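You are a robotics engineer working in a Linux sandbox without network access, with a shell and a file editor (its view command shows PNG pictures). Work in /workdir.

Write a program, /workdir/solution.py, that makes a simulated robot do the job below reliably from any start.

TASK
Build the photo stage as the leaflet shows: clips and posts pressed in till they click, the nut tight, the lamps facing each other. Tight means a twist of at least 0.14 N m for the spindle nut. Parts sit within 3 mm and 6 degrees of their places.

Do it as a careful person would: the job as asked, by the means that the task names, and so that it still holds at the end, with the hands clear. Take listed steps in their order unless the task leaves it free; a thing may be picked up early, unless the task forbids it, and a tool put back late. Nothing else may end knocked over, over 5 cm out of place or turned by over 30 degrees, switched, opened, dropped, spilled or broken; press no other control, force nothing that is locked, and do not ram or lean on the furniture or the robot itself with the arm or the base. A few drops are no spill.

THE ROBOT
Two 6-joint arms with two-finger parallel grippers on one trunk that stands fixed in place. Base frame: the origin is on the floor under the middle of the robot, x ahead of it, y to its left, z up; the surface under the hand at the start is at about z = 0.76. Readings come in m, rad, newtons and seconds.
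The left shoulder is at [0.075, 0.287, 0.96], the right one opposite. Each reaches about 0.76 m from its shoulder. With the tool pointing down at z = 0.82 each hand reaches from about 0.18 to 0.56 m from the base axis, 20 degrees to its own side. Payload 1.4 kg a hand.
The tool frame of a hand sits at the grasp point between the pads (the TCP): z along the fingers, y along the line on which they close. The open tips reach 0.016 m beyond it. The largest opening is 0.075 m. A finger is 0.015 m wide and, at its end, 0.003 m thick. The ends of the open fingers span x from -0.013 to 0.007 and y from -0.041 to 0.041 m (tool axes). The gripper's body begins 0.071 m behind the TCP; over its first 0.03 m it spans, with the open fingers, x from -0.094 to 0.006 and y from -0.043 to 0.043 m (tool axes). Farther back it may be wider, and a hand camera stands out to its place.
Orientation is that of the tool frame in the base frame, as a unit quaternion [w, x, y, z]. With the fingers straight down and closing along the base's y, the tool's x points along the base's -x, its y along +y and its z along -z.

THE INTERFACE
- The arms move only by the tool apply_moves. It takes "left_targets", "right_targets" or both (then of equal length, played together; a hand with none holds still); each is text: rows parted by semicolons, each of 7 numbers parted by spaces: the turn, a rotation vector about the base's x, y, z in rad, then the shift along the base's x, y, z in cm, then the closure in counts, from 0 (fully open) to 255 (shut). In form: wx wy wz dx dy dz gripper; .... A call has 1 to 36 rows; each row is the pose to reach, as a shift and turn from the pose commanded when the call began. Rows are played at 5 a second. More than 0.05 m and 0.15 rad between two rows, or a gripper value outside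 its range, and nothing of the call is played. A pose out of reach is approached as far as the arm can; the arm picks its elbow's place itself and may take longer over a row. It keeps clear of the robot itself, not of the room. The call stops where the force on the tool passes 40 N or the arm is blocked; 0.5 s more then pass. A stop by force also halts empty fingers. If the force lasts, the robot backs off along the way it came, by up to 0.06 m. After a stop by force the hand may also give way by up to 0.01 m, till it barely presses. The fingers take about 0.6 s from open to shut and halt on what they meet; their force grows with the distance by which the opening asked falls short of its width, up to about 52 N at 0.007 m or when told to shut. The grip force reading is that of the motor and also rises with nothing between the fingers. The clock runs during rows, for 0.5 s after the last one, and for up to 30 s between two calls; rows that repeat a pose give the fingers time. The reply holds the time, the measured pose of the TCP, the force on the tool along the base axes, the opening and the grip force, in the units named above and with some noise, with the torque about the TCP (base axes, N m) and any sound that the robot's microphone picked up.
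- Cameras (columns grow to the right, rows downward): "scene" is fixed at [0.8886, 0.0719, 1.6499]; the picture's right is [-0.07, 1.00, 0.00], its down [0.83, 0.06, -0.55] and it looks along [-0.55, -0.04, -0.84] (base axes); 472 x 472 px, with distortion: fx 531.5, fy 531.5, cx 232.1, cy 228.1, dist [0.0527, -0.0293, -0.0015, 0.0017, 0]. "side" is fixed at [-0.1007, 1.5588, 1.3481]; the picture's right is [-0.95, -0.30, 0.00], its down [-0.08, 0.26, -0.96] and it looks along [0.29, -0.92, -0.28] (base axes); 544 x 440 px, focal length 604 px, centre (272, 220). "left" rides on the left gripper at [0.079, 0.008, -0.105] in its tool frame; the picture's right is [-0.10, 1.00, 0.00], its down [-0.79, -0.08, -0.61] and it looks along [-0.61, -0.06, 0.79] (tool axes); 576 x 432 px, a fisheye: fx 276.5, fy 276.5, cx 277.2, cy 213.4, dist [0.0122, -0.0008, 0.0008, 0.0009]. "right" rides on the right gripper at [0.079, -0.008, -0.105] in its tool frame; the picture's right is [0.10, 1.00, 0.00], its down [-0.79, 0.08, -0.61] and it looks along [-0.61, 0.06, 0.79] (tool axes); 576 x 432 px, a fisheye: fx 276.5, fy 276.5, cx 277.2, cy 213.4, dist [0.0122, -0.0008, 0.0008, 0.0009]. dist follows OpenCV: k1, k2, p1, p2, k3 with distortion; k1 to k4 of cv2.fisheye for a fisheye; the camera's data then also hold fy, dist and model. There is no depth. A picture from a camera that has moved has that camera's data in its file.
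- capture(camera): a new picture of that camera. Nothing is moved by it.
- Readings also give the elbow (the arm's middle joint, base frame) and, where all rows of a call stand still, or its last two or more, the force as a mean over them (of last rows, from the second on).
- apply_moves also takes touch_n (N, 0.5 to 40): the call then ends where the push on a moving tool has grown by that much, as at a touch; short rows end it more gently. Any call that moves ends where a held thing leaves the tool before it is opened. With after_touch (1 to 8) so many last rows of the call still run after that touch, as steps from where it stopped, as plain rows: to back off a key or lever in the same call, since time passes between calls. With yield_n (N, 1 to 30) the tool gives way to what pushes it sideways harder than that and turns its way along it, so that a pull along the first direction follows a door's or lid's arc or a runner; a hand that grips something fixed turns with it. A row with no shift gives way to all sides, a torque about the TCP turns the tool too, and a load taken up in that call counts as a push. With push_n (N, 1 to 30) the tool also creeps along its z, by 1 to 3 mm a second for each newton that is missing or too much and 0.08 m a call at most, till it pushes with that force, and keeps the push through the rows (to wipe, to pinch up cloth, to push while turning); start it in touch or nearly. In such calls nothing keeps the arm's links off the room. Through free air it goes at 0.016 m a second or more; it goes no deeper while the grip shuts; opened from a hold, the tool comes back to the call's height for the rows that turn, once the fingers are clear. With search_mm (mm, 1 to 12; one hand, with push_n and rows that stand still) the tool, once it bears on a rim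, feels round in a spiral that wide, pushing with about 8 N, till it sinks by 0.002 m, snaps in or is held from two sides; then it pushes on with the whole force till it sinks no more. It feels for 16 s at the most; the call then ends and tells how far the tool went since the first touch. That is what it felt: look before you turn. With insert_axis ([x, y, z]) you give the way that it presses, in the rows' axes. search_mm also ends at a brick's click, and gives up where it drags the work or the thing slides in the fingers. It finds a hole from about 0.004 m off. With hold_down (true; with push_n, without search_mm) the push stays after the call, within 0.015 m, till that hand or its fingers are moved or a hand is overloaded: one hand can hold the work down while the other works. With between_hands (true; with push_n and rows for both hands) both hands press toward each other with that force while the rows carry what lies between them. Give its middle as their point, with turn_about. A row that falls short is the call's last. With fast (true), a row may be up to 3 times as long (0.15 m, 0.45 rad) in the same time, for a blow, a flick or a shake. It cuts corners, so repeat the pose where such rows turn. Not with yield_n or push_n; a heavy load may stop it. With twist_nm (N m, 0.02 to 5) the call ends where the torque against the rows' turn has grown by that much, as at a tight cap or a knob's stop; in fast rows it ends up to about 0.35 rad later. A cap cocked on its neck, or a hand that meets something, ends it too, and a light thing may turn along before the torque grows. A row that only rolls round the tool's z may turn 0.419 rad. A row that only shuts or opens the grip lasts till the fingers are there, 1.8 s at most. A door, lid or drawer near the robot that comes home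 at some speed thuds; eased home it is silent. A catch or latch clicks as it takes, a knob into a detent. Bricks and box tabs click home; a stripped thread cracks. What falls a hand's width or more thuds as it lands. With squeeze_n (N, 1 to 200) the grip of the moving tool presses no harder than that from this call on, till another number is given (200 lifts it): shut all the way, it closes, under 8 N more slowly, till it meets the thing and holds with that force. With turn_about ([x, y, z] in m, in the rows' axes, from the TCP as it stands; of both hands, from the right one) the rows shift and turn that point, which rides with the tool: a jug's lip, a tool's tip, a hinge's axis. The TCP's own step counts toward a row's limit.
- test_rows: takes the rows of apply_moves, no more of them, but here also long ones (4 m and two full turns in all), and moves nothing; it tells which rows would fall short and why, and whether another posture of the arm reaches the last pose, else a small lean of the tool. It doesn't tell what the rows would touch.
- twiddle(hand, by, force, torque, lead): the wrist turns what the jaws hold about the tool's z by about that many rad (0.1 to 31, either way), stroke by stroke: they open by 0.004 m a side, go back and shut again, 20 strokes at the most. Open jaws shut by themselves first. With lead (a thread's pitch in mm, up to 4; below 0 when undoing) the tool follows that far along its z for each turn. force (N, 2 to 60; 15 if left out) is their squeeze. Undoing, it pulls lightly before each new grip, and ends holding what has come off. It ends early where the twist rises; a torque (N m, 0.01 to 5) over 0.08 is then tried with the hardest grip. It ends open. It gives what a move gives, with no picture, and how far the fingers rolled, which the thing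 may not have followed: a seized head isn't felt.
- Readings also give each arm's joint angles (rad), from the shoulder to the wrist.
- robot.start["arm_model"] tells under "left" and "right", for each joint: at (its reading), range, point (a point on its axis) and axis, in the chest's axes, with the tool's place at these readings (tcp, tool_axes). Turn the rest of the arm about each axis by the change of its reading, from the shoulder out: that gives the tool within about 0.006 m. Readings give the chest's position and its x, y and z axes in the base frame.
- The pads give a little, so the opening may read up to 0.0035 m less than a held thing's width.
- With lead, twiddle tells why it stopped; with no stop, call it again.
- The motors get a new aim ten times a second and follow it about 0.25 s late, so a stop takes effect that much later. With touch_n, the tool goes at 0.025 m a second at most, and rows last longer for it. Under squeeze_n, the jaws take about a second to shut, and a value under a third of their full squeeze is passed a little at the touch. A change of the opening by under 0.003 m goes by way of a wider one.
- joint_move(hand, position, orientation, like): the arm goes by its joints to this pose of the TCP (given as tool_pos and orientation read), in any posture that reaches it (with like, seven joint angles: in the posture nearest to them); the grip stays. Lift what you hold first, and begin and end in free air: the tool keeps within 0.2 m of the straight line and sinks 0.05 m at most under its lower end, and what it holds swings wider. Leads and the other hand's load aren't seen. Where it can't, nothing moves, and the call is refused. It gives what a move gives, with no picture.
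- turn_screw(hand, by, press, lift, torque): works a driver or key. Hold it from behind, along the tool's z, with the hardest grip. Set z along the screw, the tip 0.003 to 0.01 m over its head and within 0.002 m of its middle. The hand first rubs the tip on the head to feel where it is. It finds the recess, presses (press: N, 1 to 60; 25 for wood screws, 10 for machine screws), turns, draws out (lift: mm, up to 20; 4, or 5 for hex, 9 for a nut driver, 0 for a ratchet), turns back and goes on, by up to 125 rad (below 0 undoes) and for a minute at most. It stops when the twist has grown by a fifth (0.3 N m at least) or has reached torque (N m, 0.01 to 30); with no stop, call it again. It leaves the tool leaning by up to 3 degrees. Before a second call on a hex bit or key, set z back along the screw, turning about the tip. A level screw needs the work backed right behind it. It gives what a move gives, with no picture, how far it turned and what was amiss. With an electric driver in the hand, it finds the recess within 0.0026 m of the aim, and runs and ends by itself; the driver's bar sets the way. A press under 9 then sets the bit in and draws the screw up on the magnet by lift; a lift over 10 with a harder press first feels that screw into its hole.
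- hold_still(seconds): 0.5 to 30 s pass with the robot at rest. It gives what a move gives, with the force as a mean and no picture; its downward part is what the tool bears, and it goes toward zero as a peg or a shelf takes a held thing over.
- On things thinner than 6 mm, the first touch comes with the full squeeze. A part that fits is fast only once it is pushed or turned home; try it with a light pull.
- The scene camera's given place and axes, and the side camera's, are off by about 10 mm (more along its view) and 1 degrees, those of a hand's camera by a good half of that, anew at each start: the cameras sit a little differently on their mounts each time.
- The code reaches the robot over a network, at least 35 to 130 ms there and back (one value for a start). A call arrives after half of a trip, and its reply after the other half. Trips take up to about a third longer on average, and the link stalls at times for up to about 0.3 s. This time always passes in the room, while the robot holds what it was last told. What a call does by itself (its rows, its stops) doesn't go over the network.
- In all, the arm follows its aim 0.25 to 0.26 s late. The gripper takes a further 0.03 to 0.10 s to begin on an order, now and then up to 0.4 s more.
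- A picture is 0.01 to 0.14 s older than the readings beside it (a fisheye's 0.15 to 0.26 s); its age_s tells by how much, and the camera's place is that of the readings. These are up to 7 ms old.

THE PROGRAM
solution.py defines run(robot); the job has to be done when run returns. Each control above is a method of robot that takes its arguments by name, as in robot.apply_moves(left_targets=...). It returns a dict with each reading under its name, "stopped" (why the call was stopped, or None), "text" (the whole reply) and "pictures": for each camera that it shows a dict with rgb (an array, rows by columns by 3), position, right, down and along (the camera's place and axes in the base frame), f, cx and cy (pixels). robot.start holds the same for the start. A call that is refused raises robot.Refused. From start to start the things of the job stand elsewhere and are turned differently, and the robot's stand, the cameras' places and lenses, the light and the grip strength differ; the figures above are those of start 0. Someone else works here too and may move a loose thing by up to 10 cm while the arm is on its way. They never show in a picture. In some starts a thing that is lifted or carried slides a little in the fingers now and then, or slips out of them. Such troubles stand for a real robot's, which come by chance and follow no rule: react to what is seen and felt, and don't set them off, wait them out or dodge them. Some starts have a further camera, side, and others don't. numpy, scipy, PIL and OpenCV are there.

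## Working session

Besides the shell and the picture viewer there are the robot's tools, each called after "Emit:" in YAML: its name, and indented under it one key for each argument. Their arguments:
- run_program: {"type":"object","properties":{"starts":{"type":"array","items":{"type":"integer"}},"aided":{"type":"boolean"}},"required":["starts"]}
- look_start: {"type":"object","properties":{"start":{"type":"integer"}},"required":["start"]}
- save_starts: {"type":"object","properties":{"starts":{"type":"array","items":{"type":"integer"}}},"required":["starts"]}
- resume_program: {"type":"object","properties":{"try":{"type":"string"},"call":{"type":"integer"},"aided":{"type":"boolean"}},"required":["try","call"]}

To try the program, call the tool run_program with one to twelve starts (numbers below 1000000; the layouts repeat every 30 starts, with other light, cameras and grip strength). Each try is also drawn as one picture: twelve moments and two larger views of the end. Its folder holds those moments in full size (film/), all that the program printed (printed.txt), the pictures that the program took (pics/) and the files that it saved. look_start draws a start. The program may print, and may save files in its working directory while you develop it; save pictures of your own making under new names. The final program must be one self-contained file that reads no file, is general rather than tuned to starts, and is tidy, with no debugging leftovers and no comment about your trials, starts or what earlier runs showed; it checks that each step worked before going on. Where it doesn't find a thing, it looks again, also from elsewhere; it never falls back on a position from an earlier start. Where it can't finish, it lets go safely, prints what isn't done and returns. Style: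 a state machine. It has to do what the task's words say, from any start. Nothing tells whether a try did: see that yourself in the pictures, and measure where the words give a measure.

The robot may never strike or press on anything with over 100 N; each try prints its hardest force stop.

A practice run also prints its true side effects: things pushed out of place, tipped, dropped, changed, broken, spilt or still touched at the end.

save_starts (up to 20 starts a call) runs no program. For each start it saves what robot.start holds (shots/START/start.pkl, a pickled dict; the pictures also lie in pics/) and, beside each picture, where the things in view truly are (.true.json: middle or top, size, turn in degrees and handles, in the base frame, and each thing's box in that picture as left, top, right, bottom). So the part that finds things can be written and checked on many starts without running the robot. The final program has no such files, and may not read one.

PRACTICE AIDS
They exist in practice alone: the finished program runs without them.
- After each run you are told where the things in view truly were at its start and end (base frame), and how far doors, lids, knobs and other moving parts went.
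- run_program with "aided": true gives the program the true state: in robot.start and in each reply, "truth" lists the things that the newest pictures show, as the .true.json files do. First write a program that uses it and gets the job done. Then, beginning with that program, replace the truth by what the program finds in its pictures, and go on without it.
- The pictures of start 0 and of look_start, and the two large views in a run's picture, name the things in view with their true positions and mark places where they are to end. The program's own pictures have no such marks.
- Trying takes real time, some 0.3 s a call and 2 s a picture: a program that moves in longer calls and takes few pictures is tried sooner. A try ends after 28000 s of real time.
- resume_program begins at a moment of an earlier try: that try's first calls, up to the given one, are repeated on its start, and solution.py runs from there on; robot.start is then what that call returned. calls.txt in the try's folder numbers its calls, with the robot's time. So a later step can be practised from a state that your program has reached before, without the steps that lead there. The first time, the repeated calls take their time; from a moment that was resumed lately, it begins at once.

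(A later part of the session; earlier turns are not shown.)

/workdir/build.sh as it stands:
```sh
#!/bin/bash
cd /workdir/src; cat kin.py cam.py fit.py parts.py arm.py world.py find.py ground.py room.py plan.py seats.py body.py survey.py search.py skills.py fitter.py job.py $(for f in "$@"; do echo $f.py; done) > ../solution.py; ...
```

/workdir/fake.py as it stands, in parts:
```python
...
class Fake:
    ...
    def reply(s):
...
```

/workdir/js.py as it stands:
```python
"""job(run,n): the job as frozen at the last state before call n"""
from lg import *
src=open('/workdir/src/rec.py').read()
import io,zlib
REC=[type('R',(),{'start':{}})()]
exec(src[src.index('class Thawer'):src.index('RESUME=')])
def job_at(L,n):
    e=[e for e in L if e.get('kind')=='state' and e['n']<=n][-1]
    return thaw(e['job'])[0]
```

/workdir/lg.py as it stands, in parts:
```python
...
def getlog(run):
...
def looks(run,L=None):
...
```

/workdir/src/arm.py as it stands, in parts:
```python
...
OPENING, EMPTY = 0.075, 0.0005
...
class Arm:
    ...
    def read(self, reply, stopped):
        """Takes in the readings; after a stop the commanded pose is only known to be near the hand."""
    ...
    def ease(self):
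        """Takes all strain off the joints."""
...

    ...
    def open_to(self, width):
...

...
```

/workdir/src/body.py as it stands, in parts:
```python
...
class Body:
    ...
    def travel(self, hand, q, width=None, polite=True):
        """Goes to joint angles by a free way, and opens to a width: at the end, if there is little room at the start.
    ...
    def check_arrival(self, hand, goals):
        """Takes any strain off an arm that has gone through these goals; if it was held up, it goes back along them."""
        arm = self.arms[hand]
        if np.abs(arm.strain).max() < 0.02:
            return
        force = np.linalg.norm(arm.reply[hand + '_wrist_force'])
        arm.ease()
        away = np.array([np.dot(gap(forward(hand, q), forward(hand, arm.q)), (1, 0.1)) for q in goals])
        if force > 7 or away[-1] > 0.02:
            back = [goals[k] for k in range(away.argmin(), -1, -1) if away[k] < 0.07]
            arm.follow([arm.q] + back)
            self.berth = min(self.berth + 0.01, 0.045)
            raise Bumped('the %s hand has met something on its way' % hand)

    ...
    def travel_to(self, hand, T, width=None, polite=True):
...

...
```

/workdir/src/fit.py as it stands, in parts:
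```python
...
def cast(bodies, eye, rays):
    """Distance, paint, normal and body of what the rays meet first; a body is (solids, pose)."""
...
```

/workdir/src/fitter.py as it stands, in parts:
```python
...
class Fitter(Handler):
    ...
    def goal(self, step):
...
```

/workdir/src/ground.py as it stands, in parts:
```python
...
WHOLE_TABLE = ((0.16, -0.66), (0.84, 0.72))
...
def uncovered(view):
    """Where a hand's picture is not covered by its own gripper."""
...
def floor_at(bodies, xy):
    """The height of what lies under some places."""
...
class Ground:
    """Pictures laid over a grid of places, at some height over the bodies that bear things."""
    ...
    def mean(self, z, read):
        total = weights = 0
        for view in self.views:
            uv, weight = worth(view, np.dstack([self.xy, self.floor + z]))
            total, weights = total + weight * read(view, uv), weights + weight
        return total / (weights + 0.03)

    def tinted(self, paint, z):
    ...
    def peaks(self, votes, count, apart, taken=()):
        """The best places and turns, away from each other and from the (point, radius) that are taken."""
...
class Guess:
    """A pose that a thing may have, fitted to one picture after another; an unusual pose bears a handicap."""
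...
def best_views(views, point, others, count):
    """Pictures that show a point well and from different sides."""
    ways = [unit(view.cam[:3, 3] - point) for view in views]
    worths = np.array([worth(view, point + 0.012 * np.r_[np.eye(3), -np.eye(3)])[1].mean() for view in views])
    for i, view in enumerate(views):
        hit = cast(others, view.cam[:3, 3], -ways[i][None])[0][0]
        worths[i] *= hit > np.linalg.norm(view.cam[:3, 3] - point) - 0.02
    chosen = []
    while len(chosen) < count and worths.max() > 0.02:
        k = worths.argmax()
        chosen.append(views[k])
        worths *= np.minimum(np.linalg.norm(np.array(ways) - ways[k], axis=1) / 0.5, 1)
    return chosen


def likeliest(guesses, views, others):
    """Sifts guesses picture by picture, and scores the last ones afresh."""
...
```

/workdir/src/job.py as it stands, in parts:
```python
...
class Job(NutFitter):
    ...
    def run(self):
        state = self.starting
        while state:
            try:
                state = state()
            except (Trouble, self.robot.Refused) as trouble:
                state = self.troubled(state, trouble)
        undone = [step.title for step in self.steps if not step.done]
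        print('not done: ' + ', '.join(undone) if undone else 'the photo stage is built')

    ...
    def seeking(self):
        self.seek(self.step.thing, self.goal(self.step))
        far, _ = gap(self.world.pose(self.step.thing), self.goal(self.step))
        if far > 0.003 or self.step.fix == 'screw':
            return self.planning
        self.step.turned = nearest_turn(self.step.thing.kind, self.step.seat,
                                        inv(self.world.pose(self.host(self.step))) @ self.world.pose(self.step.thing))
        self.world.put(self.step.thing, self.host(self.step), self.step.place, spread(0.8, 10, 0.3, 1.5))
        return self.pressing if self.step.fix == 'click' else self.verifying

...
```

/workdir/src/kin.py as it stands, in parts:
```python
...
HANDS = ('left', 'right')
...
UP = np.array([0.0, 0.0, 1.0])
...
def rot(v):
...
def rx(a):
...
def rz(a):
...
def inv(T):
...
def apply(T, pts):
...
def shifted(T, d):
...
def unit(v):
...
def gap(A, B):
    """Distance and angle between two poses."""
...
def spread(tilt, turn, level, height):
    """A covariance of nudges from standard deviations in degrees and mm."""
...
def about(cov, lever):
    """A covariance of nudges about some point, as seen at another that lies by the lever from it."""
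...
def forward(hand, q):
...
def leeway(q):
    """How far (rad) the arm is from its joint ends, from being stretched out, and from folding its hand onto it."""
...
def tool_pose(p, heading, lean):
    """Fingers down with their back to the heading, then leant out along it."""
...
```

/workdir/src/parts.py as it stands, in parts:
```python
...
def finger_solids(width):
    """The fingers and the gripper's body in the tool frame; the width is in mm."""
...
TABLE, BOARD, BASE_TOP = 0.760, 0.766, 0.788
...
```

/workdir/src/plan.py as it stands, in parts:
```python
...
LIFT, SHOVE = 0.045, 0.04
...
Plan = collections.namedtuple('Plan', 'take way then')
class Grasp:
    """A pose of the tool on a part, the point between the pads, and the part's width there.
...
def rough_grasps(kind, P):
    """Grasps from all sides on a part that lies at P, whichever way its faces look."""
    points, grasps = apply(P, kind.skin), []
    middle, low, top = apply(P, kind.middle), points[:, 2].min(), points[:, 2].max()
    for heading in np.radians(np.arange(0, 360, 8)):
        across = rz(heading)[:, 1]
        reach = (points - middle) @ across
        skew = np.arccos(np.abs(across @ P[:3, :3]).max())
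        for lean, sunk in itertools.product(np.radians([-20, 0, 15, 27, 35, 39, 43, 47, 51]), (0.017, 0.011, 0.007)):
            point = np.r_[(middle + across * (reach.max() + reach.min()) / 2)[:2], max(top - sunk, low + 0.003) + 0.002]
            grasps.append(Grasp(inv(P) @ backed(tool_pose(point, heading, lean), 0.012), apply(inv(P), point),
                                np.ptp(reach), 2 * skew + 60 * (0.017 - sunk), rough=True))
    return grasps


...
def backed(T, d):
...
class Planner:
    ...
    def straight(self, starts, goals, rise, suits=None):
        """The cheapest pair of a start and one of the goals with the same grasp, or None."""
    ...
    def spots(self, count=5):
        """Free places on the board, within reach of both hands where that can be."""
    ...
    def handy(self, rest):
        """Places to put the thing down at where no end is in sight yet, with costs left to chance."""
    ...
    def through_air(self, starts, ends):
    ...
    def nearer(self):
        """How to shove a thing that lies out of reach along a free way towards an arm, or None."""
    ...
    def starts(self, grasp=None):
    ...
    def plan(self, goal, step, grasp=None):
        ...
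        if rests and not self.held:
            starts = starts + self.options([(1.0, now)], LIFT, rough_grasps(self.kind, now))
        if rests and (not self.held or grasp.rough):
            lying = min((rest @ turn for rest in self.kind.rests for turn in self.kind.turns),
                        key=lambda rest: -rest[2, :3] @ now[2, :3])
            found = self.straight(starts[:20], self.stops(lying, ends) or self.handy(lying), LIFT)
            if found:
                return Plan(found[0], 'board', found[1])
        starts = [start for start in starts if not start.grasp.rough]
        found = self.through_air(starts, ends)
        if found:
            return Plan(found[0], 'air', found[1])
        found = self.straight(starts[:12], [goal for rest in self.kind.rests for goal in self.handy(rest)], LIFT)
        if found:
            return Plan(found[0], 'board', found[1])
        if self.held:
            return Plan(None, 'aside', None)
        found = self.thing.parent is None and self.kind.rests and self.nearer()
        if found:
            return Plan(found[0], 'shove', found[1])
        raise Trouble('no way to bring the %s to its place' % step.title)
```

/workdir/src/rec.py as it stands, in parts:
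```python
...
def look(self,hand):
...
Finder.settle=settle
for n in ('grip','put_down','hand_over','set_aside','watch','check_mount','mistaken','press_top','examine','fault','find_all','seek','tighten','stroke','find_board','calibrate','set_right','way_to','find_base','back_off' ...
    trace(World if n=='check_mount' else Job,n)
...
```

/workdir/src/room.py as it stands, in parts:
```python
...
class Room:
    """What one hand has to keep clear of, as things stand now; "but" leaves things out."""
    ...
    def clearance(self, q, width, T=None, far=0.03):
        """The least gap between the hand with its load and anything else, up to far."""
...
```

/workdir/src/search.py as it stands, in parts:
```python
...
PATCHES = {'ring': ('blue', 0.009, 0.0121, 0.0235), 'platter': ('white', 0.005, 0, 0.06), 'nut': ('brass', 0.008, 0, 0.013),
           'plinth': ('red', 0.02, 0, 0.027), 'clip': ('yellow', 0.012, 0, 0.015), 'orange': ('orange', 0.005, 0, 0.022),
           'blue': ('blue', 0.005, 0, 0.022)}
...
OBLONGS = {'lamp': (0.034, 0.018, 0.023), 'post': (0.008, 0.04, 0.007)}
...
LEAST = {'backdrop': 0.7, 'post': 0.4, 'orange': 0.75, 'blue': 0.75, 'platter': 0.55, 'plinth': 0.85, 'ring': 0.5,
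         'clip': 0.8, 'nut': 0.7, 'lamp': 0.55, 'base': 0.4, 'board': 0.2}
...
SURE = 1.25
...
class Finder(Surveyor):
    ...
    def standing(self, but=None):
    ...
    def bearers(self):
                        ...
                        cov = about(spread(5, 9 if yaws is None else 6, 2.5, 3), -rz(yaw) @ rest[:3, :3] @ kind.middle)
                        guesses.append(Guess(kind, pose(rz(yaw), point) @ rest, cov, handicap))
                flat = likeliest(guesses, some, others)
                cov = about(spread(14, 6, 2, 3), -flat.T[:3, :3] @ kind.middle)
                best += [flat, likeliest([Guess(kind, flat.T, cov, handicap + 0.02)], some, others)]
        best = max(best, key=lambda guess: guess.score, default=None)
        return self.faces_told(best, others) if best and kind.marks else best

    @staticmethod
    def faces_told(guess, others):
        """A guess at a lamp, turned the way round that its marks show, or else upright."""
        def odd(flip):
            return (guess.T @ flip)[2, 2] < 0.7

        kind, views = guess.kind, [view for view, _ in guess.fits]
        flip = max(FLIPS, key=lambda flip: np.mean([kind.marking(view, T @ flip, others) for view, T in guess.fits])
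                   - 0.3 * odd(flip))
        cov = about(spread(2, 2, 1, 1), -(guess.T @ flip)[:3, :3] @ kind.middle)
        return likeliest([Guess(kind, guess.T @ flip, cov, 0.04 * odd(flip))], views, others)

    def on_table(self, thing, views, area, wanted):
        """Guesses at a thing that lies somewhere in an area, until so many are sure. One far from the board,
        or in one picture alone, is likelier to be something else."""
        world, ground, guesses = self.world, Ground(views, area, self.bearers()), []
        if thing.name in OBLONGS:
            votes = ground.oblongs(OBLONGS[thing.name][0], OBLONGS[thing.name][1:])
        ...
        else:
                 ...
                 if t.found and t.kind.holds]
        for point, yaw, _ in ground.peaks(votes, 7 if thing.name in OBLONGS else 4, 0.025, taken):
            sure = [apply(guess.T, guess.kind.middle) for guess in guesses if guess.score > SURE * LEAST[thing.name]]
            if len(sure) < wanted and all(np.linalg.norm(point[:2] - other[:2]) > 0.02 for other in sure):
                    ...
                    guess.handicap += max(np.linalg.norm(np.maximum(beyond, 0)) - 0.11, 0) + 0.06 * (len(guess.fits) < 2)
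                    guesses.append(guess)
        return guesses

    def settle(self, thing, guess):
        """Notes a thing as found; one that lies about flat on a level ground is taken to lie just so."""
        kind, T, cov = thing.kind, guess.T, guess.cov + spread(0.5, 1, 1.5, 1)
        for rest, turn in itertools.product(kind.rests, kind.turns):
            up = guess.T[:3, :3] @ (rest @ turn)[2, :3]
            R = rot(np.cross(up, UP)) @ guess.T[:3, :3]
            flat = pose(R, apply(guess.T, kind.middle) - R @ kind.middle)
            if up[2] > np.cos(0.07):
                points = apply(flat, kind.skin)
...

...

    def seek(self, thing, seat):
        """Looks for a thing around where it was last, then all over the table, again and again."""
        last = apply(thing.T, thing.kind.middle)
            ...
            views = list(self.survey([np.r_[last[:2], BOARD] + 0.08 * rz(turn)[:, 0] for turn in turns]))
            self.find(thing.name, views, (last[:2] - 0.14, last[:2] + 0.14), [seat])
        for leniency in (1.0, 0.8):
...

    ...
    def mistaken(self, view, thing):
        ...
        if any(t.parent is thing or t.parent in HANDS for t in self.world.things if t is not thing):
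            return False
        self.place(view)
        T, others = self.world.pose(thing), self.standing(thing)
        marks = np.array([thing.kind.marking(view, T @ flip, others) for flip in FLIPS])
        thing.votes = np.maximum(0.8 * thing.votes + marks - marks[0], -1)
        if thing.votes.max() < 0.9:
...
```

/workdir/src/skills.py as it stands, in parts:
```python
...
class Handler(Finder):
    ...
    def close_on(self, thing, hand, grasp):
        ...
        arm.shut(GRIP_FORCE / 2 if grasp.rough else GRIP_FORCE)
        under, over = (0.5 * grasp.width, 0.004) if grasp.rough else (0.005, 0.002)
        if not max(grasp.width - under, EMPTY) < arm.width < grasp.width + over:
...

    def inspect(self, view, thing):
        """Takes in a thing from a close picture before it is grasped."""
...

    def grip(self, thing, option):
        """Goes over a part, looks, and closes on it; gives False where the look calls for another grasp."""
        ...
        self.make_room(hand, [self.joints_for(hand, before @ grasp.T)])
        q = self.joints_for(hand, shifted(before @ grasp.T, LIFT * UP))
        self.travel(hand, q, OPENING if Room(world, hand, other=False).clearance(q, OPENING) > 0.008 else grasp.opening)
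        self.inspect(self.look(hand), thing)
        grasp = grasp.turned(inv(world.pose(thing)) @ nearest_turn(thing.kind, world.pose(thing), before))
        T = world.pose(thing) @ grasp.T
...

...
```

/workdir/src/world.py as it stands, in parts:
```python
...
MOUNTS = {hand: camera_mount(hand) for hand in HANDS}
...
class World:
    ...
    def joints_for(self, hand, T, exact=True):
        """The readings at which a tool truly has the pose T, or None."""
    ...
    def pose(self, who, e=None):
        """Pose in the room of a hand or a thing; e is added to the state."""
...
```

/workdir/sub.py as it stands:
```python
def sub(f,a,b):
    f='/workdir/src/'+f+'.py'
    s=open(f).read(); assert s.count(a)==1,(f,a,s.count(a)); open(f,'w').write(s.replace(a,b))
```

```bash
cd /workdir && cat src/world.py | sed -n 1,172p; cat fake.py | head -80
```

```text
# ---------------------------------------------------------------- what is known of the arms and the things
# One Kalman filter holds each arm's errors and each thing's pose. An arm's errors are: joint offsets,
# give under load, play, shift and tilt of its foot, the camera's mount, and a rest that changes as it moves.

OFFSETS, GIVE, PLAY, FOOT, MOUNT, REST = (slice(a, b) for a, b in zip((0, 6, 12, 18, 23, 29), (6, 12, 18, 23, 29, 35)))
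ARM_ERRORS = np.r_[[0] * 6, 1, 2, 2, 7, 7, 7, -3, -1.6, -0.5, -2, -3.3, -4.6, [0] * 17] / 1000
ARM_SPREAD = np.r_[[35] * 6, 1, 1.5, 1.5, 4, 4, 4, [2] * 6, 15, 15, 8, 8, 8, 6, 6, 6, 5, 5, 5,
                   2.5, 2.5, 2.5, 0.6, 0.6, 0.6] / 1000


def camera_mount(hand):
    s = SIDE[hand]
    u, _, vt = np.linalg.svd(np.array([[-0.0975 * s, 0.9952, 0], [-0.7868, -0.0770 * s, -0.6123],
                                       [-0.6093, -0.0597 * s, 0.7907]]).T)
    return pose(u @ vt, [0.079, 0.0077 * s, -0.1046])


MOUNTS = {hand: camera_mount(hand) for hand in HANDS}


class Thing:
    """A thing of some kind; T is its pose on its parent, which is the room (None), a hand or another thing."""

    def __init__(self, name, k):
        self.name, self.kind, self.k, self.solids = name, KINDS[name], k, KINDS[name].solids
        self.parent, self.T, self.found, self.votes = None, np.eye(4), False, 0.0


class World:
    def __init__(self, arms):
        self.arms, self.things = arms, []
        self.k = {hand: np.arange(35) + 35 * i for i, hand in enumerate(HANDS)}
        self.errors = {hand: ARM_ERRORS.copy() for hand in HANDS}
        self.P = np.diag(np.tile(ARM_SPREAD, 2) ** 2)
        self.seen_at = {hand: arms[hand].q for hand in HANDS}

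    def add(self, name):
        n = len(self.P)
        self.P = np.pad(self.P, (0, 6))
        self.things.append(Thing(name, np.arange(n, n + 6)))
        return self.things[-1]

    def put(self, thing, parent, T, cov):
        """Notes where a thing is, and forgets what was known of its pose."""
        thing.parent, thing.T, thing.found = parent, T, True
        self.P[thing.k], self.P[:, thing.k] = 0, 0
        self.P[np.ix_(thing.k, thing.k)] = cov

    def loosen(self, thing, cov):
        self.P[np.ix_(thing.k, thing.k)] += cov

    def foot(self, hand, x):
        return nudged(pose(None, shoulder(hand)), np.r_[x[FOOT][:2], 0, x[FOOT][2:]]) @ pose(None, -shoulder(hand))

    def tool(self, hand, e=0):
        """The true pose of a tool, as far as it is known; e is added to the arm's errors."""
        arm, x = self.arms[hand], self.errors[hand] + e
        angles = arm.q + x[OFFSETS] + x[GIVE] * arm.load + x[PLAY] * arm.play
        return nudged(self.foot(hand, x) @ forward(hand, angles), x[REST])

    def rough_tool(self, hand, q):
        x = self.errors[hand]
        return self.foot(hand, x) @ forward(hand, q + x[OFFSETS])

    def joints_for(self, hand, T, exact=True):
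        """The readings at which a tool truly has the pose T, or None."""
        x = self.errors[hand]
        angles = inverse(hand, inv(self.foot(hand, x)) @ nudged(T, -x[REST]))
        if angles is None:
            return None
        q = angles - x[OFFSETS]
        return q - x[GIVE] * weight_torque(hand, q) - x[PLAY] * self.arms[hand].play if exact else q

    def pose(self, who, e=None):
        """Pose in the room of a hand or a thing; e is added to the state."""
        if who is None:
            return np.eye(4)
        if who in HANDS:
            return self.tool(who, 0 if e is None else e[self.k[who]])
        return self.pose(who.parent, e) @ (who.T if e is None else nudged(who.T, e[who.k]))

    def mount(self, hand, e=None):
        return nudged(MOUNTS[hand], self.errors[hand][MOUNT] + (0 if e is None else e[self.k[hand][MOUNT]]))

    def camera(self, hand, e=None):
        return self.pose(hand, e) @ self.mount(hand, e)

    def states_of(self, who):
        return [] if who is None else list(self.k[who]) if who in HANDS else list(who.k) + self.states_of(who.parent)

    def slopes(self, function, *whom):
        """How a pose, given as a function of the state, moves with the states of hands and things."""
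        H, T = np.zeros((6, len(self.P))), function(None)
        for k in set(sum((self.states_of(who) for who in whom), [])):
            e = np.zeros(len(self.P))
            e[k] = 1e-5
            H[:, k] = offset(function(e), T) / 1e-5
        return H

    def sight(self, hand, thing):
        """How a thing would seem to move before a hand's camera with the states."""
        cam = self.camera(hand)
        return self.slopes(lambda e: cam @ inv(self.camera(hand, e)) @ self.pose(thing, e), hand, thing)

    def age(self):
        """Lets each arm's rest error fade with the way that the arm has gone."""
        for hand, arm in self.arms.items():
            keep, k = np.exp(-np.linalg.norm(arm.q - self.seen_at[hand]) / 0.6), self.k[hand][REST]
            self.errors[hand][REST] *= keep
            self.P[k] *= keep
            self.P[:, k] *= keep
            self.P[k, k] += (1 - keep ** 2) * ARM_SPREAD[REST] ** 2
            self.seen_at[hand] = arm.q

    def learn(self, H, info, pull, noise):
        """Takes in a measurement of H times the state, given by its information and its pull."""
        damp = np.linalg.inv(np.eye(len(info)) + info @ noise)
        info, pull = damp @ info, damp @ pull
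        cross = self.P @ H.T
        gain = cross @ np.linalg.inv(np.eye(len(info)) + info @ H @ cross)
        e = gain @ pull
        self.P -= gain @ info @ cross.T
        self.P = (self.P + self.P.T) / 2
        for hand in HANDS:
            self.errors[hand] += e[self.k[hand]]
        for thing in self.things:
            thing.T = nudged(thing.T, e[thing.k])

    def bodies(self, but=None):
        """All that could hide a thing from a camera."""
        hands = [(finger_solids(round(arm.width * 1000)), self.pose(hand)) for hand, arm in self.arms.items()]
        return hands + [(t.solids, self.pose(t)) for t in self.things if t.found and t is not but]

    def match(self, view, thing, start=None, move=None):
        """Fits a thing's outline to a picture near where it is thought to be; move is a spread that it may have gone by."""
        H = self.sight(view.hand, thing)
        cov = 2 * H @ self.P @ H.T + spread(0.3, 0.3, 0.4, 0.4)
        if move is not None:
            cov += H[:, thing.k] @ move @ H[:, thing.k].T
        searches = (0,) if start is not None else (1,) if move is not None or thing.name == 'base' else (1, 0.3, 0.06)
        match = max((fit(view, self.camera(view.hand), thing.solids, self.pose(thing), cov, self.bodies(thing), start, search)
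                     for search in searches), key=Match.merit)
        match.H = H
        return match

    def believe(self, view, thing, match):
        """Takes in a match; blur makes a thing's size, and so its distance, the less sure the smaller it is."""
        ray = match.T[:3, 3] - self.camera(view.hand)[:3, 3]
        pixels = np.ptp(match.line.at(match.T)[0], axis=0).max() / 2 + 1
        noise = np.diag(np.r_[[0.1 / pixels] * 3, [0.1 * np.linalg.norm(ray) / view.f[0]] * 3] ** 2)
        noise[3:, 3:] += np.outer(ray, ray) * (0.25 / pixels) ** 2
        trust = thing.kind.trust if thing.parent == view.hand else 1.0
        self.learn(match.H, trust * match.info, trust * match.pull, noise)

    def note_height(self, thing, host, miss):
        """Takes in that a held thing, by its touch, is higher over its host than thought."""
        H = self.slopes(lambda e: inv(self.pose(host, e)) @ self.pose(thing, e), thing, host)[5:]
        info = np.array([[1 / 0.001 ** 2]])
        self.learn(H, info, info[0] * miss, np.zeros((1, 1)))

    def check_mount(self, view):
        """Learns how a camera sits from the open fingers in its picture."""
        hand = view.hand
        cam = self.mount(hand)
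        H = self.slopes(lambda e: cam @ inv(self.mount(hand, e)), hand)
        match = fit(view, cam, self.arms[hand].width, np.eye(4), 2 * H @ self.P @ H.T + spread(0.1, 0.1, 0.3, 0.3),
                    outline=FingerOutline)
        if match.quality > 0.8:
            self.learn(H, match.info, match.pull, spread(0.05, 0.05, 0.1, 0.1))
        return match.quality > 0.8
"""rough stand-in for the robot, for dry runs"""
import numpy as np,pickle,json,sys,time,os,cv2
import solution as Z
from mont import load
def truth(s):
    T={}
    for c in ['scene','left','right','side']:
        try: d=json.load(open(f'/workdir/shots/{s}/pics/000_{c}.true.json'))
        except: continue
        for t in d['things']: T[(t['name'],tuple(t['centre']))]=t
    return list(T.values())
KIND={'bearing ring':'ring','white platter':'platter','spindle nut':'nut','red plinth':'plinth','lamp post':'post','yellow card clip':'clip','lamp head':'lamp','orange filter':'orange','blue filter':'blue','green backdrop':'backdrop'}
def true_pose(t):
    n=KIND[t['name']];K=Z.KINDS[n];yaw=np.radians(t['yaw'])
    if n=='clip' and t['tilt']>60:
        return Z.pose(Z.rz(yaw),t['centre'][:2]+[t['foot_top_z'][0]])@K.rests[2 if t['foot_top_z'][1]-t['foot_top_z'][0]>.0225 else 1]
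    return Z.pose(Z.rz(yaw),t['centre'][:2]+[max(t['foot_top_z'][0],Z.BOARD if t['tilt']>3 else 0)])
class Fake:
    class Refused(Exception): pass
    def __init__(s,n):
        s.start=load(n); tr=s.start['truth']=truth(n); s.t=0; s.rng=np.random.default_rng(n); s.npic=0; s.run=0; s.text=''
        s.q={h:Z.joints_of(h,s.start[h+'_joint angles']) for h in Z.HANDS}; s.aim=dict(s.q); s.w={h:.075 for h in Z.HANDS}
        s.off={h:s.rng.normal(0,.02,6) for h in Z.HANDS}; s.held={h:None for h in Z.HANDS}
        b=[t for t in tr if t['name']=='stage base'][0]; s.B=Z.pose(Z.rz(np.radians(b['yaw']+90)),b['centre'][:2]+[.788])
        b=[t for t in tr if 'backdrop' in t['name']][0]; K=Z.pose(Z.rz(np.radians(b['yaw'])),b['centre'][:2]+[Z.BOARD])@Z.pose(None,[-.055,-.293,0])
        s.things=[['base',s.B],['board',K]]+[[KIND[t['name']],true_pose(t)] for t in tr if t['name'] in KIND]
        s.steps=Z.leaflet_steps(); s.rays={}
        for st in s.steps: st.P=(st.host.P if st.host else s.B)@st.seat
    def tool(s,h,q=None): return Z.forward(h,(s.q[h] if q is None else q)+s.off[h])
    def reply(s):
        r=dict(stopped=None,time=s.t,pictures={},text='',heard=s.text); s.text=''
        for h in Z.HANDS:
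            band=Z.FRICTION; lag=s.aim[h]-s.q[h]; play=np.clip(lag/np.array([0.005, 0.025, 0.02, 0.02, 0.012, 0.012]),-1,1)
            q=s.q[h]-Z.ARM_ERRORS[Z.GIVE]*Z.weight_torque(h,s.q[h])-Z.ARM_ERRORS[Z.PLAY]*play
            T=Z.forward(h,q);x,y,z,w=Z.Rotation.from_matrix(T[:3,:3]).as_quat();k=Z.SIDE[h]
            r.update({h+'_tool_pos':T[:3,3],h+'_orientation':[w,x,y,z],h+'_width':s.w[h]-.001*(s.held[h] is not None),h+'_wrist_force':[0,0,0],h+'_ft_torque':[0,0,0],h+'_finger_force':0,h+'_joint angles':[-k*q[0],q[1],0,q[2],q[3],k*q[4]+np.pi/2,k*q[5]]})
        return r
    def joint_move(s,hand,position,orientation):
        w,x,y,z=orientation; s.aim[hand]=Z.inverse(hand,Z.pose(Z.Rotation.from_quat([x,y,z,w]).as_matrix(),position)); return s.reply()
    def hold_still(s,seconds): s.t+=seconds; return s.reply()
    def twiddle(s,**k): r=s.reply(); r['stopped']='twist'; return r
    def move(s,h):
        q=s.q[h]; shift=Z.ARM_ERRORS[Z.GIVE]*Z.weight_torque(h,q); a=s.aim[h]+shift
        ahead,back=Z.FRICTION+Z.FRICTION_PER_NM*np.abs(Z.weight_torque(h,q))+np.abs(Z.ARM_ERRORS[Z.PLAY]); n=s.rng.normal(0,1,6)*[.0013,.0023,.0033,.003,.002,.002]
        new=np.where(a-q>ahead*1.12,a-ahead+n,np.where(q-a>back*1.12,a+back+n,q))
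        if s.held[h]:
            th,G=s.held[h]; P=s.tool(h)@G; N=s.tool(h,new)@G
            for st in s.steps:
                if st.name!=th[0]: continue
                d=P[:3,3]-st.P[:3,3]; e=N[:3,3]-st.P[:3,3]; low=st.entry if st.name=='nut' and 0 else 0
                if st.name=='nut' and np.linalg.norm(d[:2])<.002 and (d[2]<st.entry+.0003 or s.run>0):
                    turn=-Z.rotvec(N[:3,:3]@P[:3,:3].T)[2]
                    if s.run>.5 or turn>.01:
                        turn=min(turn,39-s.run); s.run+=turn
                        N=Z.pose(Z.rz(-turn)@P[:3,:3],st.P[:3,3]+[0,0,st.entry*(1-s.run/39)]); new=Z.inverse(h,N@Z.inv(G))-s.off[h]; continue
                    elif e[2]<d[2]: new=q; continue
                if np.linalg.norm(d[:2])<.008 and -.003<d[2]<st.entry+.02:
                    if d[2]>st.entry+1e-5 and e[2]<st.entry: new=q+(new-q)*(d[2]-st.entry)/(d[2]-e[2])
                    elif d[2]<st.entry+1e-5:
                        J=Z.jacobian(h,q+s.off[h]); way=np.linalg.solve(J,[0,0,0,0,0,-1.]); f=way@(Z.STIFFNESS*(a-q)); fr=np.abs(way)@(Z.STIFFNESS*(ahead if f>0 else back))*.8
                        dz=np.sign(f)*max(abs(f)-fr,0)/(way@(Z.STIFFNESS*way))
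                        if np.linalg.norm(d[:2])>.0013 and d[2]>st.entry-.0005:
                            if e[2]<d[2]: new=q
                        else:
                            if f-fr>2 and d[2]<.001 and st.fix=='click' and not hasattr(st,'clicked'): s.text+='a click'; st.clicked=1
                            new=q+way*min(dz,d[2])+np.linalg.solve(J,np.r_[0,0,0,-d[:2],0])
        def low(q):
            T=s.tool(h,q); z=Z.apply(T,[(x,y,.016) for x in(-.006,.0063) for y in (-.01,.01)])[:,2].min()
            if s.held[h]: z=min(z,Z.apply(T@s.held[h][1],Z.KINDS[s.held[h][0][0]].skin)[:,2].min())
            return z
        if low(new)<.7655 and low(new)<low(q): new=q+(new-q)*np.clip((low(q)-.7655)/(low(q)-low(new)),0,1)
        s.q[h]=new
        if s.held[h]: s.held[h][0][1]=s.tool(h)@s.held[h][1]
    def grip(s,h,w):
        T=s.tool(h)
        if s.held[h]:
            if w>s.w[h]+.001: s.held[h]=None; s.w[h]=w
            return
        if w<s.w[h]:
            for th in s.things[2:]:
```

```bash
cd /workdir && cat > ed.py <<'E'
from sub import sub
sub('body','''        force = np.linalg.norm(arm.reply[hand + '_wrist_force'])
        arm.ease()
        away = np.array([np.dot(gap(forward(hand, q), forward(hand, arm.q)), (1, 0.1)) for q in goals])
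''','''        force = np.linalg.norm(arm.reply[hand + '_wrist_force'])
        away = np.array([np.dot(gap(forward(hand, q), forward(hand, arm.q)), (1, 0.1)) for q in goals])
        arm.ease()
''')
sub('ground','''        total = weights = 0
''','''        total = weights = np.zeros(self.floor.shape)
''')
sub('ground','''    while len(chosen) < count and worths.max() > 0.02:''','''    while len(chosen) < count and worths.max(initial=0) > 0.02:''')
sub('job','''            except (Trouble, self.robot.Refused) as trouble:''','''            except Exception as trouble:''')
sub('search','''    @staticmethod
    def faces_told(''','''    def tumbled_at(self, thing, views, point):
        """The best guess at a thing that leans on something about a point, whichever way up."""
        kind, others = thing.kind, self.standing(thing)
        ground = Ground(views, (point[:2] - 0.03, point[:2] + 0.03))
        heights, paint = point[2] - TABLE + np.arange(-0.012, 0.04, 0.003), PATCHES.get(thing.name, ('grey',))[0]
        filled = np.array([ground.tinted(paint, z) for z in heights]) ** 8
        cells = np.array([np.dstack([ground.xy, ground.floor + z]) for z in heights])
        middle = np.tensordot(filled, cells, 3) / filled.sum() if thing.name in PATCHES else point + 0.015 * UP
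        guesses = [Guess(kind, pose(R, middle - R @ kind.middle), about(spread(12, 12, 2.5, 3), -R @ kind.middle), 0.1)
                   for R in Rotation.random(max(400 // len(kind.turns), 60), random_state=self.chance).as_matrix()]
        return likeliest(guesses, best_views(views, middle, others, 5) * 2, others)

    @staticmethod
    def faces_told(''')
E
python ed.py && ./build.sh rec && cat > x3.py <<'E'
from js import *
import time
np.set_printoptions(precision=3,suppress=True,linewidth=200)
def views_at(run,L,job,ns):
    V={e['n']:e for e in looks(run,L)}; out=[]
    for n in ns:
        e=V[n]; v=e['view']; v.cam=e['cam']; v.hands=[(finger_solids(round(e['arms'][h]['width']*1000)),e['tools'][h]) for h in HANDS]; v.free=uncovered(v); out.append(v)
    return out
if __name__=='__main__':
    run='017_start47'; L=getlog(run); job=job_at(L,827); th=job.step.thing
    for ns in ((830,833,837),(1025,1028,1031)):
        try: vs=views_at(run,L,job,ns)
        except KeyError as e: print([e['n'] for e in L if e.get('kind')=='look' and 1019<e['n']<1040]); continue
        g=Ground(vs,((.36,-.23),(.64,.05)),job.bearers()); pk=g.peaks(g.spots(*PATCHES['blue']),4,.025); print(pk)
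        for k in range(3):
            t=time.time(); G=job.tumbled_at(th,vs,pk[0][0]); print(G.score,G.scores,apply(G.T,th.kind.middle),np.degrees(np.arccos(G.T[2,2])),time.time()-t)
E
./py x3.py; grep -n "has left\|is not where" runs/01[3-7]_*/trace.txt | grep TROUBLE | grep -v start55 | cut -c1-150
```

```text
[(array([ 0.503, -0.097,  0.766]), 0.0, np.float32(0.45059502))]
0.9412521637847039 [np.float64(1.0861912087481387), np.float64(1.0210069337774454), np.float64(1.0165583488285272), np.float64(1.0861912087481387), np.float64(1.0210069337774454), np.float64(1.0165583488285272)] [ 0.499 -0.099  0.785] 155.62164247169315 4.017763376235962
1.105124788978413 [np.float64(1.2389354346792518), np.float64(1.1256563763085699), np.float64(1.2507825559474182), np.float64(1.2389354346792518), np.float64(1.1256563763085699), np.float64(1.2507825559474182)] [ 0.501 -0.099  0.786] 124.02082546556694 3.863156795501709
1.1172295537210304 [np.float64(1.2590424059122725), np.float64(1.1348947749302185), np.float64(1.2577514803206005), np.float64(1.2590424059122725), np.float64(1.1348947749302185), np.float64(1.2577514803206005)] [ 0.5   -0.099  0.787] 125.1324460488436 3.998229742050171
[1025, 1029, 1032, 1035, 1038]
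runs/014_start11/trace.txt:113:76 210 TROUBLE the ring is not where it was
runs/014_start13/trace.txt:729:974 1850 TROUBLE the lamp is not where it was
runs/014_start13/trace.txt:1048:1229 2330 TROUBLE the lamp is not where it was
runs/014_start19/trace.txt:592:556 1168 TROUBLE the lamp is not where it was
runs/014_start19/trace.txt:625:584 1243 TROUBLE the lamp is not where it was
runs/014_start19/trace.txt:901:796 1682 TROUBLE the lamp is not where it was
runs/014_start26/trace.txt:227:184 383 TROUBLE the nut has left the left hand
runs/015_start13/trace.txt:227:126 294 TROUBLE the platter has left the left hand
runs/015_start23/trace.txt:1282:998 1826 TROUBLE the lamp is not where it was
runs/015_start27/trace.txt:139:79 208 TROUBLE the ring is not where it was
runs/015_start27/trace.txt:1166:782 1648 TROUBLE the blue has left the right hand
runs/015_start6/trace.txt:972:686 1384 TROUBLE the lamp is not where it was
runs/015_start7/trace.txt:542:430 925 TROUBLE the clip is not where it was
runs/017_start44/trace.txt:222:120 256 TROUBLE the platter is not where it was
runs/017_start47/trace.txt:660:492 978 TROUBLE the clip is not where it was
runs/017_start47/trace.txt:1314:824 1637 TROUBLE the blue has left the right hand
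runs/017_start47/trace.txt:1415:892 1755 TROUBLE the blue is not where it was
runs/017_start47/trace.txt:1497:946 1860 TROUBLE the blue is not where it was
runs/017_start47/trace.txt:1750:1124 2219 TROUBLE the blue is not where it was
```

```bash
cd /workdir && cat > ed.py <<'E'
from sub import sub
s=open('src/search.py').read()
a=s.index('    def tumbled_at('); b=s.index('    @staticmethod\n    def faces_told')
s=s[:a]+'''    def tumbled_at(self, thing, views, point):
        """The best guess at a thing that leans on something about a point, whichever way up."""
        kind, others, middle = thing.kind, self.standing(thing), point + 0.015 * UP
        if thing.name in PATCHES:
            ground, heights = Ground(views, (point[:2] - 0.03, point[:2] + 0.03)), np.arange(-0.012, 0.04, 0.003)
            filled = np.array([ground.tinted(PATCHES[thing.name][0], point[2] - TABLE + z) for z in heights]) ** 8 + 1e-6
            cells = np.array([np.dstack([ground.xy, np.full(ground.floor.shape, point[2] + z)]) for z in heights])
            middle = np.tensordot(filled, cells, 3) / filled.sum()
        some, best = best_views(views, middle, others, 5), None
        turns = Rotation.random(max(400 // len(kind.turns), 60), random_state=self.chance).as_matrix()
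        for _ in range(2 * bool(some)):
            best = likeliest([Guess(kind, pose(R, middle - R @ kind.middle), about(spread(12, 12, 2.5, 3), -R @ kind.middle),
                                    (SURE - 1) * LEAST[thing.name]) for R in turns], 2 * some, others)
            middle = apply(best.T, kind.middle)
            turns = [best.T[:3, :3] @ flip @ rot(self.chance.normal(0, 0.025 * k, 3))
                     for flip in (UPRIGHT, ON_HEAD) for k in range(18)]
        return self.faces_told(best, others) if best and kind.marks else best

'''+s[b:]
open('src/search.py','w').write(s)
sub('search','''        return likeliest([Guess(kind, guess.T @ flip, cov, 0.04 * odd(flip))], views, others)''','''        return likeliest([Guess(kind, guess.T @ flip, cov, handicap + 0.04 * odd(flip))], views, others)''')
sub('search','def faces_told(guess, others):','def faces_told(guess, others, handicap=0.0):')
sub('search','''for k in range(18)]
        return self.faces_told(best, others) if''','''for k in range(18)]
        return self.faces_told(best, others, best.handicap) if''')
sub('search','''        for point, yaw, _ in ground.peaks(votes, 7 if thing.name in OBLONGS else 4, 0.025, taken):
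''','''        peaks = ground.peaks(votes, 7 if thing.name in OBLONGS else 4, 0.025, taken)
        for point, yaw, _ in peaks:
''')
sub('search','''                    guesses.append(guess)
        return guesses
''','''                    guesses.append(guess)
        if area is not WHOLE_TABLE and not any(guess.score > SURE * LEAST[thing.name] for guess in guesses):
            guesses += filter(None, [self.tumbled_at(thing, views, point) for point, _, _ in peaks[:2]])
        return guesses
''')
sub('search','''        kind, T, cov = thing.kind, guess.T, guess.cov + spread(0.5, 1, 1.5, 1)
''','''        kind, T, cov = thing.kind, guess.T, guess.cov + spread(0.5, 1, 1.5, 1)
        if T[2, 2] < 0.99:
            points = apply(T, kind.skin)
            sunk = max(floor_at(self.bearers(), points[:, :2]).min() - points[:, 2].min(), 0)
            T, cov = shifted(T, sunk * UP), cov + spread(0, 0, 200 * sunk, 200 * sunk)
''')
sub('search','''    def seek(self, thing, seat):
        """Looks for a thing around where it was last, then all over the table, again and again."""''','''    def seek(self, thing, seat, doubt):
        """Looks for a thing around where it was last, with some doubt, then all over the table, again and again."""''')
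sub('search','''last[:2] + 0.14), [seat])''','''last[:2] + 0.14), [seat], 1 + doubt)''')
sub('job','''self.seek(self.step.thing, self.goal(self.step))''','''self.seek(self.step.thing, self.goal(self.step), (SURE - 1) * (self.step.troubles % 3 == 0 < self.step.troubles))''')
sub('plan','''    points, grasps = apply(P, kind.skin), []
    middle, low, top = apply(P, kind.middle), points[:, 2].min(), points[:, 2].max()
    for heading in np.radians(np.arange(0, 360, 8)):
        across = rz(heading)[:, 1]
        reach = (points - middle) @ across
        skew = np.arccos(np.abs(across @ P[:3, :3]).max())
        for lean, sunk in itertools.product(np.radians([-20, 0, 15, 27, 35, 39, 43, 47, 51]), (0.017, 0.011, 0.007)):
            point = np.r_[(middle + across * (reach.max() + reach.min()) / 2)[:2], max(top - sunk, low + 0.003) + 0.002]
            grasps.append(Grasp(inv(P) @ backed(tool_pose(point, heading, lean), 0.012), apply(inv(P), point),
                                np.ptp(reach), 2 * skew + 60 * (0.017 - sunk), rough=True))
    return grasps
''','''    points, grasps = apply(P, kind.skin), []
    for heading, sunk in itertools.product(np.radians(np.arange(0, 360, 8)), (0.017, 0.011, 0.007)):
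        level = max(points[:, 2].max() - sunk, points[:, 2].min() + 0.003) + 0.002
        upper = points[points[:, 2] > level - 0.01] @ rz(heading)
        point, width = np.r_[(rz(heading) @ (upper.max(0) + upper.min(0)) / 2)[:2], level], np.ptp(upper[:, 1])
        across = np.abs(rz(heading)[:, 1] @ P[:3, :3])
        skew = np.arccos(min(max(across.max(), kind.round * np.hypot(*across[:2])), 1))
        grasps += [Grasp(inv(P) @ backed(tool_pose(point, heading, lean), 0.012), apply(inv(P), point), width,
                         2 * skew + 60 * (0.017 - sunk), rough=True)
                   for lean in np.radians([-20, 0, 15, 27, 35, 39, 43, 47, 51]) if width < OPENING - 0.006]
    return grasps
''')
sub('plan','''        starts = [start for start in starts if not start.grasp.rough]
        found = self.through_air(starts, ends)
        if found:
            return Plan(found[0], 'air', found[1])
        found = self.straight(starts[:12], [goal for rest in self.kind.rests for goal in self.handy(rest)], LIFT)
        if found:
            return Plan(found[0], 'board', found[1])
        if self.held:
            return Plan(None, 'aside', None)
        found = self.thing.parent is None and self.kind.rests and self.nearer()
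        if found:
            return Plan(found[0], 'shove', found[1])
''','''        firm = [start for start in starts if not start.grasp.rough]
        found = self.through_air(firm, ends)
        if found:
            return Plan(found[0], 'air', found[1])
        found = self.straight(firm[:12], [goal for rest in self.kind.rests for goal in self.handy(rest)], LIFT)
        if found:
            return Plan(found[0], 'board', found[1])
        if self.held or starts and rests:
            return Plan(starts[0], 'aside', None)
        found = self.thing.parent is None and rests and self.nearer()
        if found:
            return Plan(found[0], 'shove', found[1])
''')
sub('skills','''(0.5 * grasp.width, 0.004) if grasp.rough''','''(max(0.5 * grasp.width, 0.014), 0.007) if grasp.rough''')
sub('skills','''        q = self.joints_for(hand, shifted(before @ grasp.T, LIFT * UP))
        self.travel(hand, q, OPENING if Room(world, hand, other=False).clearance(q, OPENING) > 0.008 else grasp.opening)
        self.inspect(self.look(hand), thing)
''','''        over = shifted(before @ grasp.T, LIFT * UP)
        peep = self.peep_pose(hand, thing, over)
        q = self.joints_for(hand, peep)
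        self.travel(hand, q, OPENING if Room(world, hand, other=False).clearance(q, OPENING) > 0.008 else grasp.opening)
        self.inspect(self.look(hand), thing)
''')
sub('skills','''            return False
        arm.open_to(grasp.opening)
        there =''','''            return False
        arm.open_to(grasp.opening)
        if peep is not over:
            self.travel_to(hand, over)
        there =''')
sub('skills','''    def grip(self, thing, option):''','''    def peep_pose(self, hand, thing, over):
        """The tool's pose over a part, or one near it if other things hide the part from the camera there."""
        points, others = apply(self.world.pose(thing), thing.kind.skin), self.standing(thing)
        points, room = points[points[:, 2] >= points[:, 2].mean()], Room(self.world, hand, other=False)

        def hidden(T):
            eye = (T @ MOUNTS[hand])[:3, 3]
            return np.mean(cast(others, eye, unit(points - eye))[0] < np.linalg.norm(points - eye, axis=1) - 0.005)

        least, best = hidden(over) - 0.25, over
        for turn, rise in itertools.product(np.arange(-1.2, 1.3, 0.15), (0.005, 0.03, 0.06)) if least > 0 else ():
            T = pose(rz(turn) @ over[:3, :3], over[:3, 3] + rise * UP)
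            cost, q = hidden(T) + 0.15 * abs(turn) + 2 * rise, self.world.joints_for(hand, T)
            if cost < least and leeway(q) > 0.02 and room.clearance(q, OPENING, T) > 0.01:
                least, best = cost, T
        return best

    def grip(self, thing, option):''')
sub('rec',"'shove','pinch')","'shove','pinch','peep_pose')")
E
python ed.py && ./build.sh rec && sed -i 's/(1025,1028,1031)/(1025,1029,1032)/' x3.py && ./py x3.py; for r in runs/01[3-7]_*; do echo $r $(ls $r/pics | wc -l); done | awk '$2>10' | tr '\n' ' '; sed -n 80,140p fake.py
```

```text
[(array([ 0.503, -0.097,  0.766]), 0.0, np.float32(0.45059502))]
0.7792803852493443 [np.float64(1.0824619927351375), np.float64(0.8078138232076918), np.float64(1.0100653398052033), np.float64(1.0824619927351375), np.float64(0.8078138232076918), np.float64(1.0100653398052033)] [ 0.5   -0.1    0.788] 161.64114031141054 5.603808879852295
1.032423700207948 [np.float64(1.2615350248009602), np.float64(1.141842499425799), np.float64(1.2563935763970842), np.float64(1.2615350248009602), np.float64(1.141842499425799), np.float64(1.2563935763970842)] [ 0.498 -0.099  0.789] 125.16657636303411 5.787795066833496
1.0314892478537345 [np.float64(1.2604137634230268), np.float64(1.137024284221161), np.float64(1.2595296959170157), np.float64(1.2604137634230268), np.float64(1.137024284221161), np.float64(1.2595296959170157)] [ 0.499 -0.099  0.789] 125.25177107820247 5.979379892349243
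[(array([ 0.503, -0.072,  0.766]), 0.0, np.float32(0.45411408))]
1.0540533885672223 [np.float64(1.331056882429229), np.float64(1.2359853087793207), np.float64(1.1576179744931168), np.float64(1.331056882429229), np.float64(1.2359853087793207), np.float64(1.1576179744931168)] [ 0.498 -0.079  0.791] 133.90106032885535 5.885328054428101
1.0537222920084985 [np.float64(1.332079567265871), np.float64(1.2360677647605482), np.float64(1.155519543999076), np.float64(1.332079567265871), np.float64(1.2360677647605482), np.float64(1.155519543999076)] [ 0.498 -0.079  0.791] 133.9022050115951 5.900068283081055
1.056543697356999 [np.float64(1.3333274544007243), np.float64(1.2443668783634685), np.float64(1.1544367593068041), np.float64(1.3333274544007243), np.float64(1.2443668783634685), np.float64(1.1544367593068041)] [ 0.498 -0.079  0.791] 133.9767484436373 6.000774383544922
runs/016_start15 72 runs/016_start21 68 runs/016_start23 78 runs/016_start7 72 runs/017_start31 202 runs/017_start35 208 runs/017_start39 250 runs/017_start44 206 runs/017_start47 434 runs/017_start48 230 runs/017_start52 236 runs/017_start54 48 runs/017_start55 234 runs/017_start56 222             for th in s.things[2:]:
                K=Z.KINDS[th[0]]; G=Z.inv(T)@th[1]; ys=np.linspace(-s.w[h]/2,s.w[h]/2,151); P=np.array([(x,y,z) for x in(-.003,.003) for z in(.004,.009,.014) for y in ys])
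                ins=np.min([so.depth(Z.apply(Z.inv(G),P)) for so in K.solids],0)<0
                if ins.any() and np.ptp(P[ins,1])>w:
                    s.w[h]=np.ptp(P[ins,1])+.0005; G[1,3]-=(P[ins,1].max()+P[ins,1].min())/2; s.held[h]=(th,G); return
        s.w[h]=w
    def apply_moves(s,**k):
        for h in Z.HANDS:
            if h+'_targets' in k:
                rows=np.array([r.split() for r in k[h+'_targets'].split(';')],float); A=Z.forward(h,s.aim[h]); last=A; s.t+=.2*len(rows)+.5; assert len(rows)<=36
                for r in rows:
                    T=Z.nudged(A,r[:6]*[1,1,1,.01,.01,.01]); g=Z.gap(T,last); last=T; assert g[0]<.05 and g[1]<.15
                    s.aim[h]=Z.inverse(h,T); s.move(h); s.grip(h,.075*(1-r[6]/255))
        return s.reply()
    def capture(s,camera):
        p=dict(s.start['pictures'][camera]); v=Z.View(p); s.npic+=1
        cam=s.tool(camera)@Z.MOUNTS[camera] if camera in Z.HANDS else v.T
        if camera not in s.rays: s.rays[camera]=v.bearing(np.stack(np.meshgrid(np.arange(v.w),np.arange(v.h)),-1).reshape(-1,2))
        bodies=[([Z.box('finger',(190,1200),(-900,900),(700,760))],np.eye(4))]+[(Z.KINDS[n].solids,T) for n,T in s.things]+[(Z.finger_solids(round(s.w[h]*1000)),s.tool(h)) for h in Z.HANDS]
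        d,paint,nrm,which=Z.cast(bodies,cam[:3,3],s.rays[camera]@cam[:3,:3].T)
        im=Z.PAINT_RGB[paint]*(0.7+0.3*nrm@Z.unit([.3,.2,1]))[:,None]; im[which==0]=(70,55,45); im[which<0]=170
        p['rgb']=cv2.GaussianBlur(im.reshape(v.h,v.w,3),(0,0),.8).clip(0,255).astype(np.uint8)
        if os.environ.get('PICS'): cv2.imwrite('/workdir/pics/%03d.png'%s.npic,p['rgb'][...,::-1])
        r=dict(pictures={camera:p}); return r
if __name__=='__main__':
    Z.World.check_mount=lambda s,v:True
    os.makedirs('/tmp/f'+sys.argv[1],exist_ok=True); os.chdir('/tmp/f'+sys.argv[1])
    f=Fake(int(sys.argv[1])); t0=time.time()
    Z.run(f); print('robot time',round(f.t),'pictures',f.npic,'cpu',round(time.time()-t0))
    for st in f.steps:
        c=[T for n,T in f.things if n==st.name]; T=min(c,key=lambda T:Z.gap(T,st.P)[0]); print(st.title,round(Z.gap(T,st.P)[0]*1000,1),end='; ')ls: cannot access 'runs/013_start24/pics': No such file or directory
ls: cannot access 'runs/014_start11/pics': No such file or directory
ls: cannot access 'runs/014_start12/pics': No such file or directory
ls: cannot access 'runs/014_start13/pics': No such file or directory
ls: cannot access 'runs/014_start16/pics': No such file or directory
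ls: cannot access 'runs/014_start19/pics': No such file or directory
ls: cannot access 'runs/014_start21/pics': No such file or directory
ls: cannot access 'runs/014_start24/pics': No such file or directory
ls: cannot access 'runs/014_start26/pics': No such file or directory
ls: cannot access 'runs/014_start29/pics': No such file or directory
ls: cannot access 'runs/014_start8/pics': No such file or directory
ls: cannot access 'runs/015_start10/pics': No such file or directory
ls: cannot access 'runs/015_start13/pics': No such file or directory
ls: cannot access 'runs/015_start15/pics': No such file or directory
ls: cannot access 'runs/015_start19/pics': No such file or directory
ls: cannot access 'runs/015_start20/pics': No such file or directory
ls: cannot access 'runs/015_start23/pics': No such file or directory
ls: cannot access 'runs/015_start27/pics': No such file or directory
ls: cannot access 'runs/015_start28/pics': No such file or directory
ls: cannot access 'runs/015_start6/pics': No such file or directory
ls: cannot access 'runs/015_start7/pics': No such file or directory
```

```bash
cd /workdir && cat > ed.py <<'E'
from sub import sub
sub('search','''            turns = [best.T[:3, :3] @ flip @ rot(self.chance.normal(0, 0.025 * k, 3))
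                     for flip in (UPRIGHT, ON_HEAD) for k in range(18)]
''','''            turns = [best.T[:3, :3] @ rx(quarter * np.pi / 2) @ rot(self.chance.normal(0, 0.03 * k, 3))
                     for quarter in range(4) for k in range(14)]
''')
E
python ed.py && ./build.sh rec && ./py x3.py | cut -c1-8,190-300; grep -l RESUME *.py *.sh; nproc; free -g | head -2
```

```text
[(array(
1.032078259649802885789)] [ 0.499 -0.099  0.789] 124.92729306774268 6.324851751327515
1.0318994(1.2582066865599724)] [ 0.499 -0.099  0.789] 125.1323110756962 6.491691589355469
1.031429(1.258718992429249)] [ 0.499 -0.099  0.789] 125.19970296673976 6.269700050354004
[(array(
1.0558641.15389321779152)] [ 0.498 -0.079  0.791] 133.9652846592552 6.4870874881744385
1.058197(1.1597573348319474)] [ 0.498 -0.079  0.791] 133.94288407924054 6.470961093902588
1.0579364(1.1606751859760625)] [ 0.498 -0.079  0.791] 134.0246936547018 6.7530128955841064
js.py
mkres.py
solution.py
2
               total        used        free      shared  buff/cache   available
Mem:               3           0           3           0           0           3
```

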